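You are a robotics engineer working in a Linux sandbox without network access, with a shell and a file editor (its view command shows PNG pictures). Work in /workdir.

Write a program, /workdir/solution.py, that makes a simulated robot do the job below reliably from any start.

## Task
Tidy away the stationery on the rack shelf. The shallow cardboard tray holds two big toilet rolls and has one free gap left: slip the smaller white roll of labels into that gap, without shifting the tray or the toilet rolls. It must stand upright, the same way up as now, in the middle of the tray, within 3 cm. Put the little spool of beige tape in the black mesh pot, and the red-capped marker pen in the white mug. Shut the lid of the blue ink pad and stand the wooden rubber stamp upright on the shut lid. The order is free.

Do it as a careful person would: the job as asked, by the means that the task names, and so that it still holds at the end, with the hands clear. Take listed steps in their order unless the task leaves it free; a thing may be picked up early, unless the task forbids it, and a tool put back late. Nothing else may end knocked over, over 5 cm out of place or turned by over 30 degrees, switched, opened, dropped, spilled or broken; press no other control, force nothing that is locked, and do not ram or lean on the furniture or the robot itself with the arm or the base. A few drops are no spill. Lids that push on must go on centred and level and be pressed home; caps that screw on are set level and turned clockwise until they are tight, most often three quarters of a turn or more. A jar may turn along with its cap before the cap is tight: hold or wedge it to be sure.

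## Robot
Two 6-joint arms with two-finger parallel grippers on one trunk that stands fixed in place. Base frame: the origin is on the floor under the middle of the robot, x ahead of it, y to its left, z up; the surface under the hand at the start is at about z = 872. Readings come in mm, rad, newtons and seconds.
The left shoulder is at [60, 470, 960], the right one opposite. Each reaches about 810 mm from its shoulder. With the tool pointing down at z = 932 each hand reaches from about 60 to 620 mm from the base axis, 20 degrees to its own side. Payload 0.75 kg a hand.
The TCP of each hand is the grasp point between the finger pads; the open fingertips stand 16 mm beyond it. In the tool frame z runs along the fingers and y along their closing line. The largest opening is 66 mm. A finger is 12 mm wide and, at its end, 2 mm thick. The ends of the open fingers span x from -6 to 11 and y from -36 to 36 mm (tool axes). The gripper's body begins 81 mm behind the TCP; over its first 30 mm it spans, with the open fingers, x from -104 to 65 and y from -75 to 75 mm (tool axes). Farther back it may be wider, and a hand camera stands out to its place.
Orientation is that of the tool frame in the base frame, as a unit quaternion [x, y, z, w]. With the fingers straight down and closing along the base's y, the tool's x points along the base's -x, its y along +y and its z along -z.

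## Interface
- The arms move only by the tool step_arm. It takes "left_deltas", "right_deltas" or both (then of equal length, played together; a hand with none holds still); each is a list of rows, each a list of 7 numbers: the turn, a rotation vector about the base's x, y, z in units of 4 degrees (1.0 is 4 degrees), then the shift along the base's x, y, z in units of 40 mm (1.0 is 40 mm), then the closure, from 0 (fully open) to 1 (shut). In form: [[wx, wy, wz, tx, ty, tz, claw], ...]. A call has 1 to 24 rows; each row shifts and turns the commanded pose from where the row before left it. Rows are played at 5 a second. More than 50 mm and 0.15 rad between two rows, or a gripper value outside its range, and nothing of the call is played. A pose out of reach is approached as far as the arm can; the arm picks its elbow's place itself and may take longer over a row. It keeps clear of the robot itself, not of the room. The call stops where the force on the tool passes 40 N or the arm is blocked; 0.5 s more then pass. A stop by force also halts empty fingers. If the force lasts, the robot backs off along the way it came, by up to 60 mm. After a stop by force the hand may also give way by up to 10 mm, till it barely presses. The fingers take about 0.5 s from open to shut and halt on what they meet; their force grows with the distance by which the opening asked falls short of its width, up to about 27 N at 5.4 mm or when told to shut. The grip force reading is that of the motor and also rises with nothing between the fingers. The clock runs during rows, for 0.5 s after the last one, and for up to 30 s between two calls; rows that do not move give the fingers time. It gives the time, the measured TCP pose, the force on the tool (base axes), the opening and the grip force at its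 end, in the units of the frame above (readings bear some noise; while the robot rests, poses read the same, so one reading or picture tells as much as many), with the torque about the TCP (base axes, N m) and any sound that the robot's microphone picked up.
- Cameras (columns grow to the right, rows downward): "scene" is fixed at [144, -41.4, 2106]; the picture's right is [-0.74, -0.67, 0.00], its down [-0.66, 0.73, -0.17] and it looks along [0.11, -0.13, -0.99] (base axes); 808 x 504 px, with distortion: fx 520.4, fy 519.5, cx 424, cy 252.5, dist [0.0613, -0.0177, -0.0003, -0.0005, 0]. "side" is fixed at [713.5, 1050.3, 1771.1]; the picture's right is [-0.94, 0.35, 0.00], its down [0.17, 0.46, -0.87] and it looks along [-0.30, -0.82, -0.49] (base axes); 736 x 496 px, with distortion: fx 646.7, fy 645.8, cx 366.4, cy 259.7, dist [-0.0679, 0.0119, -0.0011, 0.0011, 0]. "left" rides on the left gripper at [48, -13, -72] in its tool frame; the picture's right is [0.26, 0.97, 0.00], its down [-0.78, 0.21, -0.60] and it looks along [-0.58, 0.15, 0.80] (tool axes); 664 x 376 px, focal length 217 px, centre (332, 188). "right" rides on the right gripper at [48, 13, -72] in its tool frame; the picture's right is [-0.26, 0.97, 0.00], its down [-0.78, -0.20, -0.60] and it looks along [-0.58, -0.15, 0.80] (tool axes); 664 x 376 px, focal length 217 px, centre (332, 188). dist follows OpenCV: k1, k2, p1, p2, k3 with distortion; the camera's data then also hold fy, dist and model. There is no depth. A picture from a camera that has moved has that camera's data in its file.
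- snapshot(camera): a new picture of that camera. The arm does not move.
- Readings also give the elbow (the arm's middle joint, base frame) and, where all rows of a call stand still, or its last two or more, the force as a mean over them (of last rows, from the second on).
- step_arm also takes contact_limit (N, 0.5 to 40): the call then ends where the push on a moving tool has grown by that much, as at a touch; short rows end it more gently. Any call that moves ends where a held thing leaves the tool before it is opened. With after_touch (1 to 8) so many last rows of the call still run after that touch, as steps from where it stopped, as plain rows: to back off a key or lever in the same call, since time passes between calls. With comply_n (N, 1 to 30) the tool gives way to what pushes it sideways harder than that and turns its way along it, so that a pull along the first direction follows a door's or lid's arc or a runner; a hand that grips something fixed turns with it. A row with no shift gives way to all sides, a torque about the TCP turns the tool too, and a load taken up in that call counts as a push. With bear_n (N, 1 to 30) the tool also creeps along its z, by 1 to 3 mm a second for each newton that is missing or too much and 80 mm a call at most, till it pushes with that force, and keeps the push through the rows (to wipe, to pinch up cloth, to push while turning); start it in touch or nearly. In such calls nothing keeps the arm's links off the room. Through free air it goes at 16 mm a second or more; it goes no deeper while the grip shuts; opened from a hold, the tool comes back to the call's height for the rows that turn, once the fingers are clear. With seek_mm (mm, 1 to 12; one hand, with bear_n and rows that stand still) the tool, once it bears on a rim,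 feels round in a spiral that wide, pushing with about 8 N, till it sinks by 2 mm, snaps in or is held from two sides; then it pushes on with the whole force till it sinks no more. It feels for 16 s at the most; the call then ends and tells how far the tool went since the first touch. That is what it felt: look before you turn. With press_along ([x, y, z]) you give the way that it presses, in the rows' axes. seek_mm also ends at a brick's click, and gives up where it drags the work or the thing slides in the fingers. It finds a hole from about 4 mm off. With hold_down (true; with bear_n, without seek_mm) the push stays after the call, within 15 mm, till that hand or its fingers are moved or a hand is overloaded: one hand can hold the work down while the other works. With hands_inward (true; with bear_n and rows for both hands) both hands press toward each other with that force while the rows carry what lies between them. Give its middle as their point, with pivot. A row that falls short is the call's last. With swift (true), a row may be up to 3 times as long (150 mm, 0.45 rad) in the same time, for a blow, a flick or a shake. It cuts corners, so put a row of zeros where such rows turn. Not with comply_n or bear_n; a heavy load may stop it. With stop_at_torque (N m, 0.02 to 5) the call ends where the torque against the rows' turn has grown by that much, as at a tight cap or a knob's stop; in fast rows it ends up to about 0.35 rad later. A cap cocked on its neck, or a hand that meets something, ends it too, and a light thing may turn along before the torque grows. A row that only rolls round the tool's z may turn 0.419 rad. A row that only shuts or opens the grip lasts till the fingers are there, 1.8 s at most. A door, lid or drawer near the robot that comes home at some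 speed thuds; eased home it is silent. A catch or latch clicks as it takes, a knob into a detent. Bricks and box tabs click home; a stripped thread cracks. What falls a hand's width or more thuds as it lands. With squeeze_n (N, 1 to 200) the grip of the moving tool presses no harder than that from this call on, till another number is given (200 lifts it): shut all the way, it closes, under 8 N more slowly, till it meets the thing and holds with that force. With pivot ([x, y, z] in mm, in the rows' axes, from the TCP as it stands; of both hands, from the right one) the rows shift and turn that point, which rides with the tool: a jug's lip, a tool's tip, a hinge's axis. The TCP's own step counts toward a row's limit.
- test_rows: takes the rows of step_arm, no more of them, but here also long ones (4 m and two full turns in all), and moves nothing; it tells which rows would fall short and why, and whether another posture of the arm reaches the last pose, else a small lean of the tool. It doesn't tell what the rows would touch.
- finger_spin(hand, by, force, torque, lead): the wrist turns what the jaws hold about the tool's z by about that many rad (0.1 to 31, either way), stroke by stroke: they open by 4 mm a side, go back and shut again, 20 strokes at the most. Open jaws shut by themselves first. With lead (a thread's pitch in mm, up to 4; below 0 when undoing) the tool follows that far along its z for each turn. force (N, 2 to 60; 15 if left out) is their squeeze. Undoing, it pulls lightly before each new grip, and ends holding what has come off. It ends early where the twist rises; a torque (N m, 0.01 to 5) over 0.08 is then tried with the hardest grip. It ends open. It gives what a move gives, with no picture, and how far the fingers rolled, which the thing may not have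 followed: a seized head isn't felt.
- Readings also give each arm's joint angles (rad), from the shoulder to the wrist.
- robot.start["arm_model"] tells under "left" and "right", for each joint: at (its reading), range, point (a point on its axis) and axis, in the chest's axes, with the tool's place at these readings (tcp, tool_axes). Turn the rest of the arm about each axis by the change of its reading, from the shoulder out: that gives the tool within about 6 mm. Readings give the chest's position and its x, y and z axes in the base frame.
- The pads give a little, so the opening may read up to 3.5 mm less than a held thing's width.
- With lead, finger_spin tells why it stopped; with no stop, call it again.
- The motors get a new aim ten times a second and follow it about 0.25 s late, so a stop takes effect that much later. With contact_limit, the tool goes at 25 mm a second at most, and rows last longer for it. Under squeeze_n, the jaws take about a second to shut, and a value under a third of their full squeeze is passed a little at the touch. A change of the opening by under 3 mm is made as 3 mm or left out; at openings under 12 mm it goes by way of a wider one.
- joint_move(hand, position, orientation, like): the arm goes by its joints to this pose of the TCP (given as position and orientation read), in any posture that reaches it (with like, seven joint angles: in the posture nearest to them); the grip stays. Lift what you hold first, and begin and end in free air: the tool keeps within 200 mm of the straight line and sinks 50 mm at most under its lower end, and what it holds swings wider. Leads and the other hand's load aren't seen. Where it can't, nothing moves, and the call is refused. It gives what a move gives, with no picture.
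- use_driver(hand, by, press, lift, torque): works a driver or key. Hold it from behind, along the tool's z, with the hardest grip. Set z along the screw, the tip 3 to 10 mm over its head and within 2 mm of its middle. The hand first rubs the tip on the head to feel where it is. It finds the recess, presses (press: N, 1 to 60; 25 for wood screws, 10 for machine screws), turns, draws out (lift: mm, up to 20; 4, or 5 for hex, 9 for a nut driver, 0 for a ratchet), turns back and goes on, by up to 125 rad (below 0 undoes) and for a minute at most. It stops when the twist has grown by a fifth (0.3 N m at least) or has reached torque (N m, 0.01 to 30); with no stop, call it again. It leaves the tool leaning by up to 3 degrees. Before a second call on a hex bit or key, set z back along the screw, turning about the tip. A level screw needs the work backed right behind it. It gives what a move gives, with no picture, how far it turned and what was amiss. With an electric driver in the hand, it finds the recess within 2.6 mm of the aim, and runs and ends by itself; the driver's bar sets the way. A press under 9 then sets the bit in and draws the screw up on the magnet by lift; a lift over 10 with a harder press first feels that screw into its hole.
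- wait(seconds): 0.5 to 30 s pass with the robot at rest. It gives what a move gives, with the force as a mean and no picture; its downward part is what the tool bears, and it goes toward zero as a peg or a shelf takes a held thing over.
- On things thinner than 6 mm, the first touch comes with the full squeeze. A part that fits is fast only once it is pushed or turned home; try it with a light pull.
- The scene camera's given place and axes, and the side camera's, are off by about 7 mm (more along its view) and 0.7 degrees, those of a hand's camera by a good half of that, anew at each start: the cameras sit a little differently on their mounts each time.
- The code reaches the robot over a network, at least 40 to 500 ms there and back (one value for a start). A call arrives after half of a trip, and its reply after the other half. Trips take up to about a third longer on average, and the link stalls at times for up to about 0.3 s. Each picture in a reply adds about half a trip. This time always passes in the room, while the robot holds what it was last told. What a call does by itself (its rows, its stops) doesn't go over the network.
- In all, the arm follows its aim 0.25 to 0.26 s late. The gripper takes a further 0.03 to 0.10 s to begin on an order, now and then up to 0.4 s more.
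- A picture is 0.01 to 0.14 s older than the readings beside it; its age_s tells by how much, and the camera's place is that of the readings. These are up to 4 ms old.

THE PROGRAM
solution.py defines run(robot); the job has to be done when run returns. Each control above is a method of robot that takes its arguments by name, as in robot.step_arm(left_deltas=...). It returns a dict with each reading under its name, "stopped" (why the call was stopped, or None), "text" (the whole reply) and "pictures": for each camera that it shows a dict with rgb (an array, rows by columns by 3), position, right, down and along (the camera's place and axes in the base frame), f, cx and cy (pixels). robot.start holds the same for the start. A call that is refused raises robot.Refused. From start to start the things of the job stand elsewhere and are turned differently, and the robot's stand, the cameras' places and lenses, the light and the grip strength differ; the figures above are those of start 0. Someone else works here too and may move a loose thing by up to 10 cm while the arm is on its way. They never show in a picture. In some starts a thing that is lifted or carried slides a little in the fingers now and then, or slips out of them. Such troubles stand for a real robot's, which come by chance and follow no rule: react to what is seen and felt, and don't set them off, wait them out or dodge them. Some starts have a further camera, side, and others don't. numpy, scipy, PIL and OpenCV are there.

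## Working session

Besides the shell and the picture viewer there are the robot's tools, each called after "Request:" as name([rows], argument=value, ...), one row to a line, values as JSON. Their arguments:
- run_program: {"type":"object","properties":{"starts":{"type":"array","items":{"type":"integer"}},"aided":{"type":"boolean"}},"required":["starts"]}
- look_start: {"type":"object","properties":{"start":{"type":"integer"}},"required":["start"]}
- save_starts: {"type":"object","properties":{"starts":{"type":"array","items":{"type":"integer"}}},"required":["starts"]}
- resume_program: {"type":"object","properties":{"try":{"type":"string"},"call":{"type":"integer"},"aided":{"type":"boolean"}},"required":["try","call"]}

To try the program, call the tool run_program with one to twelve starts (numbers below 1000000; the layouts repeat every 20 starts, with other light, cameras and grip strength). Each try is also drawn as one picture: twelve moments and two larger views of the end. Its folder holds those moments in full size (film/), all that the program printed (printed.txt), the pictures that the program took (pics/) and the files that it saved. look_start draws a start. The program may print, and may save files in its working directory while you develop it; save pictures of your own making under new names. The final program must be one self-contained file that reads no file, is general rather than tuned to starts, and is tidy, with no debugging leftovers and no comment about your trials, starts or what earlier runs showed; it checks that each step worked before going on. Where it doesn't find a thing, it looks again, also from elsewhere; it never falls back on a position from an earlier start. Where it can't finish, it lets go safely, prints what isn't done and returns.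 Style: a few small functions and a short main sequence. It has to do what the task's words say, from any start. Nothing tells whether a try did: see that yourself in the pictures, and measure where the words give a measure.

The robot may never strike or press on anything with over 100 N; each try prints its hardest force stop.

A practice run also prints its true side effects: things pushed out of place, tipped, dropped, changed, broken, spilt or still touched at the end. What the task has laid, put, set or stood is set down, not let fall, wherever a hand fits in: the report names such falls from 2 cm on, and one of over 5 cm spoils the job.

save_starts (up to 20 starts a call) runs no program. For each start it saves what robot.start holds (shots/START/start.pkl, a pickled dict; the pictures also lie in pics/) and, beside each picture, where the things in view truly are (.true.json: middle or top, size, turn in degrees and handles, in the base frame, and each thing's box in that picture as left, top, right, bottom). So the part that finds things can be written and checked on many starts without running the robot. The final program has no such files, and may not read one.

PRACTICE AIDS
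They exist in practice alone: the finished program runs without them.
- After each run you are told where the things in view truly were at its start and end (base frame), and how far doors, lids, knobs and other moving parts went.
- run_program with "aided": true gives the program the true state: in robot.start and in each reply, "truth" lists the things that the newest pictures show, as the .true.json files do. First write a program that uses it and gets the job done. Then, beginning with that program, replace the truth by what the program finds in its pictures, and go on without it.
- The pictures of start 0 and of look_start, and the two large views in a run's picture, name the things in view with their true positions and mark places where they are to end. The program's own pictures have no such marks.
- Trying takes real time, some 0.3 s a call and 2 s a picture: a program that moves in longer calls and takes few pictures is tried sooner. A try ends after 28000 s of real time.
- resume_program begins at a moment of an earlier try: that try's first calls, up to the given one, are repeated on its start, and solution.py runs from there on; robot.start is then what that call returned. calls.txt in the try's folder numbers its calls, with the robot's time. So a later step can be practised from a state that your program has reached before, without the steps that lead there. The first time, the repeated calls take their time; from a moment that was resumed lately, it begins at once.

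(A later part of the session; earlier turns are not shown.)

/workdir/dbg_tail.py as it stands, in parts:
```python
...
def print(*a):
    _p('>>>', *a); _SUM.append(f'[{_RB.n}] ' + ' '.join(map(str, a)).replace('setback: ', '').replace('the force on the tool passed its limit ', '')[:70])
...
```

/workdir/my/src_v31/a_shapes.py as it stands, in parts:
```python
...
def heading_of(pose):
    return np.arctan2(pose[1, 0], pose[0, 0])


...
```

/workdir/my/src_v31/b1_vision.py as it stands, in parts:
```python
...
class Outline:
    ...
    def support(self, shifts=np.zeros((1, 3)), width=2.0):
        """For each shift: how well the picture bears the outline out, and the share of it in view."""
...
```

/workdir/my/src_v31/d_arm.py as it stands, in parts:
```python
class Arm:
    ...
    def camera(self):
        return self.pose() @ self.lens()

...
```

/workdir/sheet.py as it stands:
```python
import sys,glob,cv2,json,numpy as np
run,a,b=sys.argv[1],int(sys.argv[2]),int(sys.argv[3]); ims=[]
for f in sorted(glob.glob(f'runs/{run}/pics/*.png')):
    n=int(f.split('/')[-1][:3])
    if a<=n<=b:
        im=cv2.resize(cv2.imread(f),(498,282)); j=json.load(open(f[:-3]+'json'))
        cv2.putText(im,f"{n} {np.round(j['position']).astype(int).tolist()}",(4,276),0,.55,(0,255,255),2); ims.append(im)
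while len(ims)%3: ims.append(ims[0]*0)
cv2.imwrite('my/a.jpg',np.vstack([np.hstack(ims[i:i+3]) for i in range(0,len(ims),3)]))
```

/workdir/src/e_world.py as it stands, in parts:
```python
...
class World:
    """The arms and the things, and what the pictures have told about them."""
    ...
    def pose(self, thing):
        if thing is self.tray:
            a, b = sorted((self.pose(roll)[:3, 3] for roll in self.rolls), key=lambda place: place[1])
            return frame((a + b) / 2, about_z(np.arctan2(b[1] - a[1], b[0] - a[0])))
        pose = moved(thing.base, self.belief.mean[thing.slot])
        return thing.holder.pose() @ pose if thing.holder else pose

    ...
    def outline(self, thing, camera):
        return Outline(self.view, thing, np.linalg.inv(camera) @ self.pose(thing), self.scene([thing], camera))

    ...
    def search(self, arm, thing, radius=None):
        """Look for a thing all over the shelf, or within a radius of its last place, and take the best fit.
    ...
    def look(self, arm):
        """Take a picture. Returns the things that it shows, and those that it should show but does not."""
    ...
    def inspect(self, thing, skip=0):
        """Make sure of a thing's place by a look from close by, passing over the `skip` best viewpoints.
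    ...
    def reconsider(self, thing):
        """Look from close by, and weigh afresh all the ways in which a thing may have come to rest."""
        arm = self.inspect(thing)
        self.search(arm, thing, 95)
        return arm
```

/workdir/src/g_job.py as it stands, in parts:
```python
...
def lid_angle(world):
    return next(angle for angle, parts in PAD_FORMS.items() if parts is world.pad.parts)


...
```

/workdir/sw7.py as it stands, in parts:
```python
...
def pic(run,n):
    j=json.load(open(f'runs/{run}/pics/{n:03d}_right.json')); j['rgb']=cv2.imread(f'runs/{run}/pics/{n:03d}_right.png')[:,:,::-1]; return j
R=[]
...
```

View /workdir/my/a.jpg

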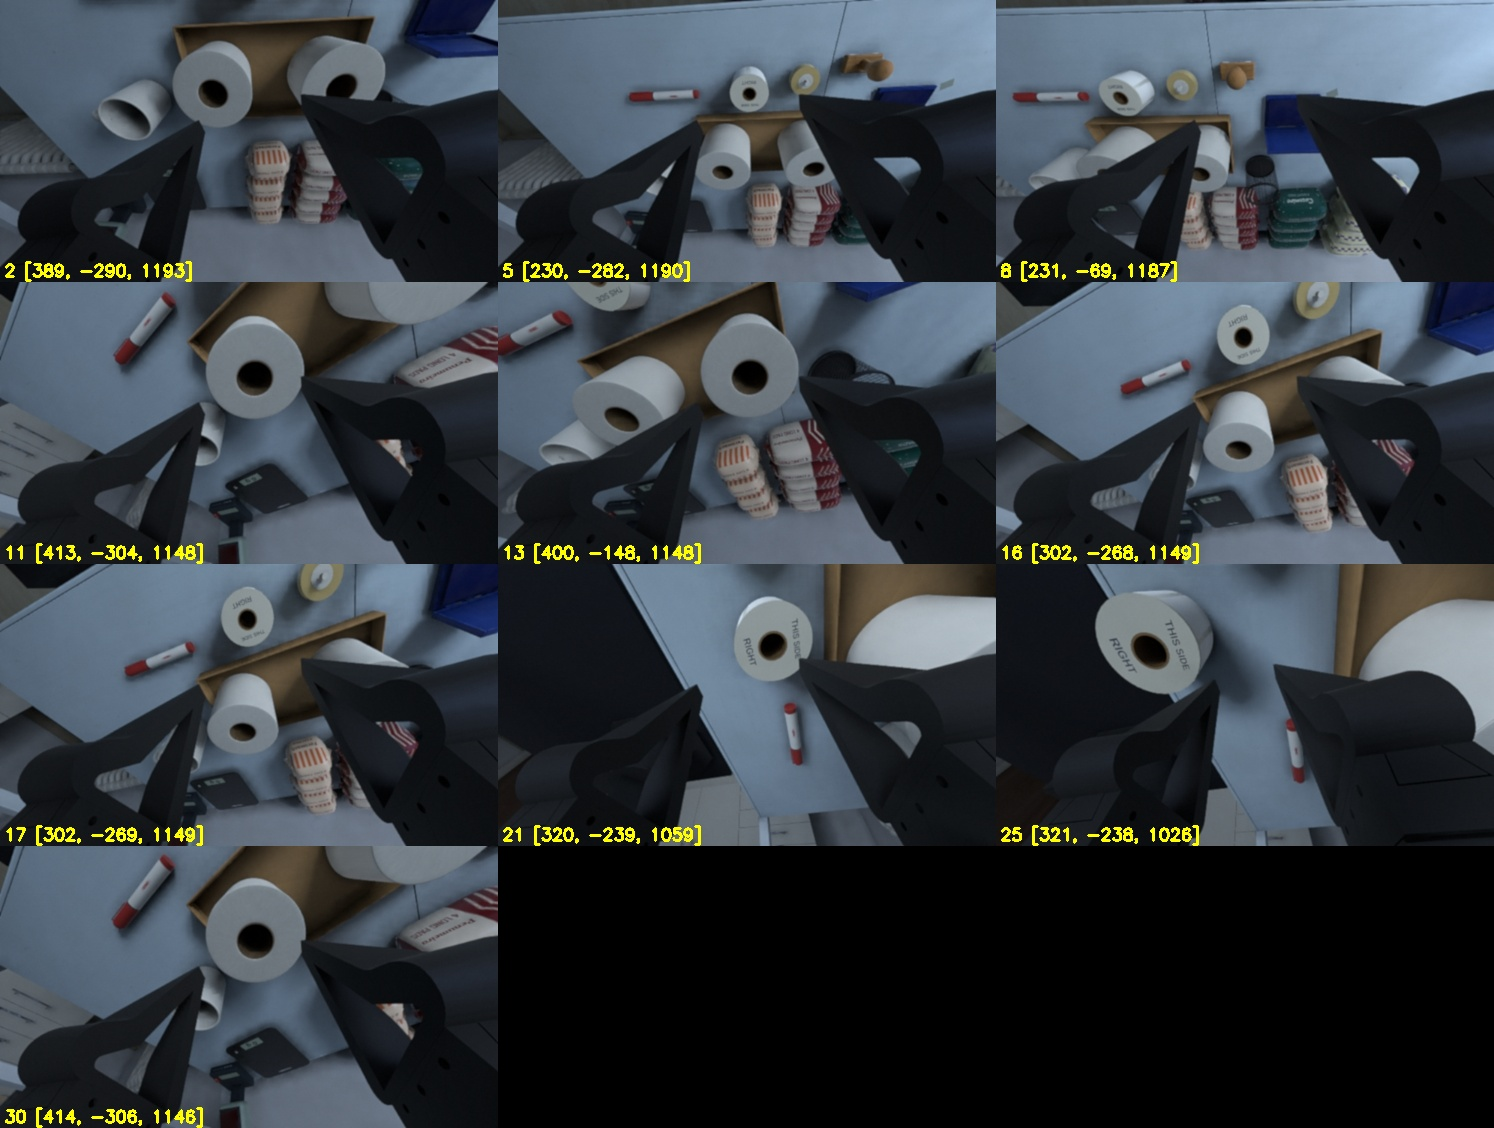

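```bash
cd /workdir && export OMP_NUM_THREADS=1 && cat > my/replaypics.py <<'E'
import sys,glob,pickle,json,cv2,numpy as np,importlib
sys.path.insert(0,'/workdir/my'); S=importlib.import_module(sys.argv[1])
run,start,picks=sys.argv[2],sys.argv[3],list(map(int,sys.argv[4:]))
class R:
    start=pickle.load(open(f'runs/{start}/log.pkl','rb'))[0]
    def snapshot(s,camera): return {'pictures':{camera:s.pic}}
r=R(); w=S.World(r)
for n in picks:
    f=glob.glob(f'runs/{run}/pics/{n:03d}_*.png')[0]; side=f.split('_')[-1][:-4]
    r.pic=dict(json.load(open(f[:-3]+'json')),rgb=cv2.imread(f)[:,:,::-1].copy())
    arm=getattr(w,side); shown,absent=w.look(arm)
    if w.pad.base is not None:
        P=w.pose(w.pad); sup,sh=w.outline(w.pad,arm.camera()).support()
        print(n,'pad',w.pad in shown,P[:2,3].round(),round(np.degrees(S.heading_of(P))),S.lid_angle(w),sup.round(2),sh.round(2))
E
python my/replaypics.py final_v32 055_start277 056_start277 2 5 8 11 13 16 17 140 142 145 148
```

```text
8 pad True [464.  36.] 94 100 [0.62] [0.68]
11 pad False [464.  36.] 94 100 [0.] [0.]
13 pad False [464.  37.] 94 100 [-0.01] [0.46]
16 pad False [463.  37.] 94 100 [0.1] [0.34]
17 pad False [464.  37.] 94 100 [0.09] [0.34]
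140 pad False [463.  37.] 94 100 [0.04] [1.]
142 pad False [463.  37.] 94 100 [0.06] [0.96]
145 pad True [384.  31.] -90 100 [0.82] [0.63]
148 pad True [384.  30.] -90 100 [0.88] [0.94]
```

```bash
cd /workdir; grep -n "pad_place" src/*.py; cat src/f_handling.py
```

```text
src/e_world.py:22:        self.tray, self.rack, self.pad_place = cardboard_tray(), rack(), None
src/e_world.py:179:        if self.pad_place is None and self.pad in shown:
src/e_world.py:180:            self.pad_place = self.pose(self.pad)
src/g_job.py:191:    if angle == FLAT or abs(between(world.pad_place, pad)[5]) > 24 * DEG:
src/g_job.py:193:            return lead_lid(world, UPRIGHT, world.pad_place)
src/g_job.py:202:    way = between(world.pose(world.pad), world.pad_place)


# ---------------------------------------------------------------- planning and handling

PICK_HEIGHTS, PLACE_HEIGHTS = (110, 60, 25, 0), (112, 75, 40, 12, 0)
TOO_RISKY, REACH = 90, 800


def pinch(point, heading, tilt=0.0, roll=0.0, depth=11):
    """The tool's pose when a point lies between the pads, `depth` beyond the TCP."""
    axes = tool_axes(heading, tilt, roll)
    return frame(point - axes @ (5.3, 0, depth), axes)


def all_round(pose, cost=0.0):
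    return [(frame(axes=about_z(turn * DEG)) @ pose, cost) for turn in range(0, 360, 10)]


def way_in(arm, pose, heights, direction=UP):
    """Poses that lead down to a pose."""
    return [arm.chain.within_reach(shifted(pose, h * direction)) if h else pose for h in heights]


def risk_meter(world, arm, opening, without=(), load=np.zeros((0, 3))):
    """A function that rates a list of tool poses by how near they come to joint limits and obstacles."""
    hand = gripper_skin(opening)
    obstacles = []
    for thing, pose in world.scene(without) + [(world.rack, frame(SHELF * UP))]:
        corners = placed(pose, np.vstack(thing.hulls()))
        obstacles.append((thing, np.linalg.inv(pose), corners.min(0) - 20, corners.max(0) + 20))

    def risk(poses):
        joints = np.array([arm.solve(pose) for pose in poses])
        beyond = np.maximum(Chain.RANGE[0] - joints, joints - Chain.RANGE[1]).max()
        total = 4 * np.exp(min(beyond / 0.08, 0)) + 2000 * max(beyond, 0) + 2 * np.abs(joints[:, 3]).max()
        total += 200 * (np.abs(np.diff(joints, axis=0)) > 1).any()
        overreach = [arm.chain.overreach(pose) for pose in poses]
        total += 10 * np.exp(min(overreach[-1], 0) / 12) + 10 * max(*overreach, 0)
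        points = np.vstack([placed(pose, hand) for pose in poses] + [placed(pose, load) + 8 * UP for pose in poses])
        heights = placed(poses[-1], hand)[:, 2] - SHELF
        total += 10 * max(-heights.min(), 0) ** 2
        gaps = [heights[hand[:, 2] < -10].min()]
        low_corner, high_corner = points.min(0), points.max(0)
        for thing, to_thing, low, high in obstacles:
            if (low < high_corner).all() and (high > low_corner).all():
                near = points[points[:, 2] < high[2]]
                near = near[((near > low) & (near < high)).all(1)]
                gaps.append(thing.distance(placed(to_thing, near)).min(initial=30))
        return total + sum(40 * np.exp(-gap / 3) if gap > 0 else 150 - 30 * gap for gap in gaps)
    return risk


def minimise(cost, bounds, start=None):
    best = differential_evolution(cost, bounds, x0=start, seed=0, popsize=max(8, 24 // len(bounds)), tol=0.02,
                                  maxiter=6 * len(bounds), mutation=(0.4, 0.9), recombination=0.85, polish=False)
    return best.fun, best.x


@dataclass
class Errand:
    """Taking a thing to a target and setting it down.

    `grasps` holds families of tool poses in the thing's frame, each pose with a cost; those of a family serve
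    equally well for setting down. The fingers open to `opening` round a `width`. `goal(values, grasp)` gives the
    thing's last pose and its cost, for values within `bounds`; the thing comes in against `direction`."""

    world: World
    thing: Thing
    target: Thing
    grasps: list
    opening: float
    width: float
    goal: callable
    bounds: list
    direction: tuple = (0, 0, 1)
    touches_down: bool = True

    def placing_cost(self, arm, grasp):
        load = placed(np.linalg.inv(grasp), skin(self.thing.hulls(), 7))
        risk = risk_meter(self.world, arm, self.width + 10, [self.thing], load)

        def cost(values):
            pose, extra = self.goal(values, grasp)
            return extra + risk(way_in(arm, pose @ grasp, PLACE_HEIGHTS, np.array(self.direction)))
        return cost

    def choose(self):
        """The arm, the grasp and the goal's values that are best for both ends of the errand.

        A pose of the tool that has been tried in vain is less welcome the next time."""
        def stale(pose):
            return sum(12 * np.exp(-apart(pose, earlier, 150) / 40) for earlier in self.thing.tried)
        world, picks, best = self.world, [], (2 * TOO_RISKY, None)
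        for arm in world.arms:
            if max(world.distance(arm, self.thing), world.distance(arm, self.target)) < REACH:
                risk = risk_meter(world, arm, self.opening, [self.thing])
                for family in self.grasps:
                    poses = [(world.pose(self.thing) @ grasp, extra) for grasp, extra in family]
                    costs = [extra + stale(pose) + risk(way_in(arm, pose, PICK_HEIGHTS)) for pose, extra in poses]
                    picks.append((min(costs), arm, family[np.argmin(costs)][0]))
        for cost, arm, grasp in sorted(picks, key=lambda pick: pick[0]):
            if cost < min(best[0] - 8, TOO_RISKY):
                placing, values = minimise(self.placing_cost(arm, grasp), self.bounds)
                if placing < TOO_RISKY and cost + placing < best[0]:
                    best = cost + placing, arm, grasp, values
        if best[1] is None:
            raise Setback(f'no safe way to take the {self.thing.name}')
        return best[1:]

    def pick(self, arm, grasp):
        world, thing = self.world, self.thing
        planned = world.pose(thing)
        thing.tried.append(planned @ grasp)
        world.use(arm).travel(way_in(arm, planned @ grasp, PICK_HEIGHTS)[0])
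        for height in PICK_HEIGHTS[1:-1]:
            arm.line(shifted(world.pose(thing) @ grasp, height * UP))
            world.watch(arm, thing, planned)
            if arm.opening > self.opening + 3:
                arm.grip(self.opening)
        arm.land(world.pose(thing) @ grasp)
        world.watch(arm, thing, planned)
        arm.grip(0)
        if abs(arm.opening - self.width) > 4:
            arm.grip(self.opening)
            raise Setback(f'the fingers missed the {thing.name}')
        origin = world.pose(thing)
        world.expect(thing, np.linalg.inv(arm.pose()) @ origin, world.HELD, arm)
        arm.load, thing.handled = thing, True
        if succeeds(arm.line, shifted(arm.pose(), 15 * UP), 5):
            world.look(arm)
        return origin

    def place(self, arm, values):
        world, direction = self.world, np.array(self.direction)
        world.inspect(self.target)
        planned, grasp = world.pose(self.target), arm.grasp()
        cost, values = minimise(self.placing_cost(arm, grasp), self.bounds, values)
        if cost > TOO_RISKY + 20:
            raise Setback(f'no safe way to set the {self.thing.name} down')

        def tool(height):
            return shifted(self.goal(values, arm.grasp())[0] @ arm.grasp(), height * direction)
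        world.use(arm).travel(tool(PLACE_HEIGHTS[0]))
        for height in PLACE_HEIGHTS[:-1]:
            arm.settle(tool(height), 12, 2)
            world.watch(arm, self.target, planned)
            if apart(grasp, arm.grasp(), 60) > 20 or self.placing_cost(arm, arm.grasp())(values) > cost + 40:
                raise Setback(f'the {self.thing.name} has slid in the fingers')
        arm.settle(tool(0), 4, 1.3, (12, 12) if self.touches_down else (10, 5, 5))

    def put_back(self, arm, origin):
        self.world.use(arm).travel(origin @ arm.grasp())
        arm.land(origin @ arm.grasp())

    def release(self, arm):
        self.world.expect(self.thing, self.world.pose(self.thing), (3, 3, 1.5, 3, 3, 5 if self.thing.key else 0))
        arm.load = None
        arm.grip(self.width + 10)
        succeeds(arm.line, shifted(arm.pose(), 35 * UP), 9)
        arm.back_off()

    def run(self):
        self.world.sweep([self.target])
        self.world.inspect(self.thing)
        if self.thing.tried or self.world.pose(self.thing)[2, 2] < 0.999:
            self.world.reconsider(self.thing)
        arm, grasp, values = self.choose()
        origin = self.pick(arm, grasp)
        for _ in range(4):
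            if arm.load and succeeds(self.place, arm, values):
                return self.release(arm)
        if arm.load:
            succeeds(self.put_back, arm, origin)
        if arm.load:
            self.release(arm)
        raise Setback(f'the {self.thing.name} has to be taken again')
```

```bash
cd /workdir && export OMP_NUM_THREADS=1; for r in 040_start220 040_start229; do echo == $r; grep -n "^\[.*ink\|>>>" runs/$r/dbg.txt | sed 's/toil [^ ]* //g; s/labe [^ ]* //; s/tape [^ ]* //; s/mesh [^ ]* //; s/mark [^ ]* //;s/stam [^ ]* //' | cut -c1-110 | awk '/>>>/{c++} c<2' | tail -9; done
```

```text
== 040_start220
179:[246] l3 [410. 117. 962.] w28 1s: ink  .76/.6@0
183:[254] l3 [ 425.  111. 1042.] w66 1s: ink  .78/1.0@0 stam .83/1.0
184:[256] l3 [ 426.  111. 1061.] w66 1s: ink  .76/1.0@0 stam .85/1.0
212:[300] r3 [ 444. -232. 1083.] w66 1s: ink  .69/.3@0 labe .75/1.0
213:[302] r3 [ 506.  -53. 1038.] w66 11s: ink  .58/.4@0 stam .62/.7
215:[305] l3 [ 428.  112. 1038.] w66 1s: ink  .77/1.0@0 stam .84/1.0
216:[306] l3 [ 428.  111. 1039.] w66 2s: ink  .78/1.0@0 stam .84/1.0
217:[308] l3 [ 426.  110. 1041.] w66 1s: ink  .78/1.0@0 stam .82/1.0
218:[310] l3 [ 426.  112. 1061.] w66 1s: ink  .77/1.0@0 stam .84/1.0
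== 040_start229
133:[201] l3 [ 363.   43. 1061.] w66 1s: ink  .82/.8@0 stam .89/1.0
149:[224] r3 [ 451. -516. 1107.] w19 2s: ink  .68/.9@0 mug .57/.5 stam .64/1.0
151:[227] r3 [ 453. -515. 1073.] w19 1s: ink  .70/.9@0 mug .51/.4 stam .63/1.0
153:[229] r3 [ 451. -516. 1040.] w19 1s: ink  .76/.9@0 mug .48/.3 stam .64/1.0
155:[231] r3 [ 453. -517. 1011.] w19 1s: ink  .83/.9@0 stam .62/1.0
165:[250] l3 [ 342.   28. 1037.] w66 3s: ink  .79/1.0@0 mug .42/.8 stam .86/1.0
166:[252] l3 [ 344.   27. 1043.] w66 3s: ink  .79/1.0@0 mug .41/.8 stam .86/1.0
167:[253] l3 [ 344.   28. 1044.] w66 5s: ink  .79/1.0@0 mug .42/.8 stam .87/1.0
168:[255] l3 [ 341.   29. 1057.] w66 3s: ink  .78/.9@0 mug .40/.8 stam .88/1.0
```

```bash
cd /workdir && python sheet.py 055_start281 1 999 >/dev/null; ls runs/055_start281/pics/*left.png | sed 's/.*\///; s/_left.png//' | tr '\n' ' '; ls runs/055_start281/pics/*right.png | sed 's/.*\///; s/_right.png//' | head -12 | tr '\n' ' '
```

```text
000 020 138 145 148 151 160 165 167 170 178 180 181 226 228 279 282 283 285 000 002 005 008 011 014 016 024 027 029 032 036 
```

```bash
cd /workdir && for f in $(grep -l "has moved\|not to be seen" runs/0[345]*_start*/dbg.txt | tail -40); do n=$(grep -n -m1 "has moved\|not to be seen" $f | cut -d: -f1); echo "$(echo $f | cut -d/ -f2) $(sed -n ${n}p $f | cut -c14-50) | $(head -$n $f | grep '^\[' | tail -3 | sed 's/^\[[0-9]*\] [lr][0-9] \[ *[-0-9.]* *[-0-9.]* *\([0-9]*\)\.\].*/\1/' | tr '\n' ' ')"; done; echo; for r in 040_start220 040_start229; do n=$(grep -n -m1 "has moved\|not to be seen" runs/$r/dbg.txt | cut -d: -f1); head -$n runs/$r/dbg.txt | grep '^\[\|>>>' | tail -6 | cut -c1-140; done
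```

```text
040_start220 the ink pad is not to be seen | 994 966 937 
040_start222 the label roll has moved | 1080 989 955 
040_start223 the label roll has moved | 1081 1081 991 
040_start229 the ink pad is not to be seen | 995 968 940 
045_start240 the label roll has moved | 1081 1081 988 
047_start104 the ink pad is not to be seen | 895 1042 946 
048_start111 the ink pad is not to be seen | 969 1040 993 
049_start109 the ink pad is not to be seen | 938 1038 993 
051_start109 the ink pad is not to be seen | 995 969 941 
052_start257 the marker pen has moved | 1061 1074 951 
053_start264 the label roll is not to be seen | 1075 990 955 
053_start265 the tape spool is not to be seen | 981 949 924 
053_start268 the marker pen has moved | 1076 949 917 
053_start271 the label roll has moved | 1080 990 955 
054_start145 the label roll is not to be seen | 1077 990 955 
054_start147 the stamp is not to be seen | 955 923 897 
054_start148 the label roll is not to be seen | 1077 988 957 
054_start150 the label roll is not to be seen | 1092 1096 990 
054_start155 the label roll has moved | 1082 1082 997 

[99] r3 [ 505.  -52. 1044.] w65 50s: mesh .55/1.0
[102] l2 [ 374.  126. 1038.] w66 2s: ink  .85/1.0@100 mesh .42/1.0 stam .70/1.0
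[106] l2 [306. 117. 994.] w0 1s: ink  .81/.6@100 stam .66/.7
[109] l2 [307. 111. 966.] w0 1s: ink  .81/.6@100 stam .62/.5
[112] l2 [306. 112. 937.] w0 8s: stam .62/.4 !ink  .00/.6@100
>>> setback: the ink pad is not to be seen
[90] r3 [ 486.  -54. 1044.] w66 54s: toil .61/.3 mesh .58/1.0
[93] l0 [ 345.   69. 1078.] w66 3s: toil .52/.8 toil .47/.5 ink  .88/1.0@100 mug .36/.8 mesh .59/.5 mark .84/1.0 stam .79/.3
[100] r3 [380. -22. 995.] w0 2s: ink  .62/.8@100 mesh .58/.3 stam .71/.6
[104] r3 [383. -23. 968.] w0 2s: ink  .61/.7@100 mesh .39/.3 stam .65/.5
[107] r3 [383. -24. 940.] w0 17s: stam .50/.3 !ink  .00/.6@100
>>> setback: the ink pad is not to be seen
```

```bash
cd /workdir && export OMP_NUM_THREADS=1 && cp -r src my/src_v32 && python - <<'E'
from ed import sub
import inspect; print(inspect.getsource(sub))
E
python - <<'E'
import re
p='/workdir/src/e_world.py'; s=open(p).read()
old="""        if self.pad_place is None and self.pad in shown:
            self.pad_place = self.pose(self.pad)
"""
assert old in s; s=s.replace(old,'')
old='''        """Look from close by, and weigh afresh all the ways in which a thing may have come to rest."""
        arm = self.inspect(thing)
        self.search(arm, thing, 95)
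        return arm
'''
new='''        """Look from close by, and weigh afresh all the ways in which a thing may have come to rest.

        The first such look at the ink pad tells where it belongs; from afar, its lid may pass for its base."""
        arm = self.inspect(thing)
        self.search(arm, thing, 95)
        if thing is self.pad and self.pad_place is None:
            self.pad_place = self.pose(thing)
        return arm
'''
assert old in s; s=s.replace(old,new); open(p,'w').write(s)
E
./build.sh; awk 'length>120' solution.py; cp solution.py my/final_v33.py; cp -r src my/src_v33
python sheet.py 055_start281 130 200
```

```text
def sub(p,*pairs):
    s=open(p).read()
    for a,b in pairs:
        assert s.count(a)==1,(p,a,s.count(a))
        s=s.replace(a,b)
    open(p,'w').write(s)

1428 solution.py
```

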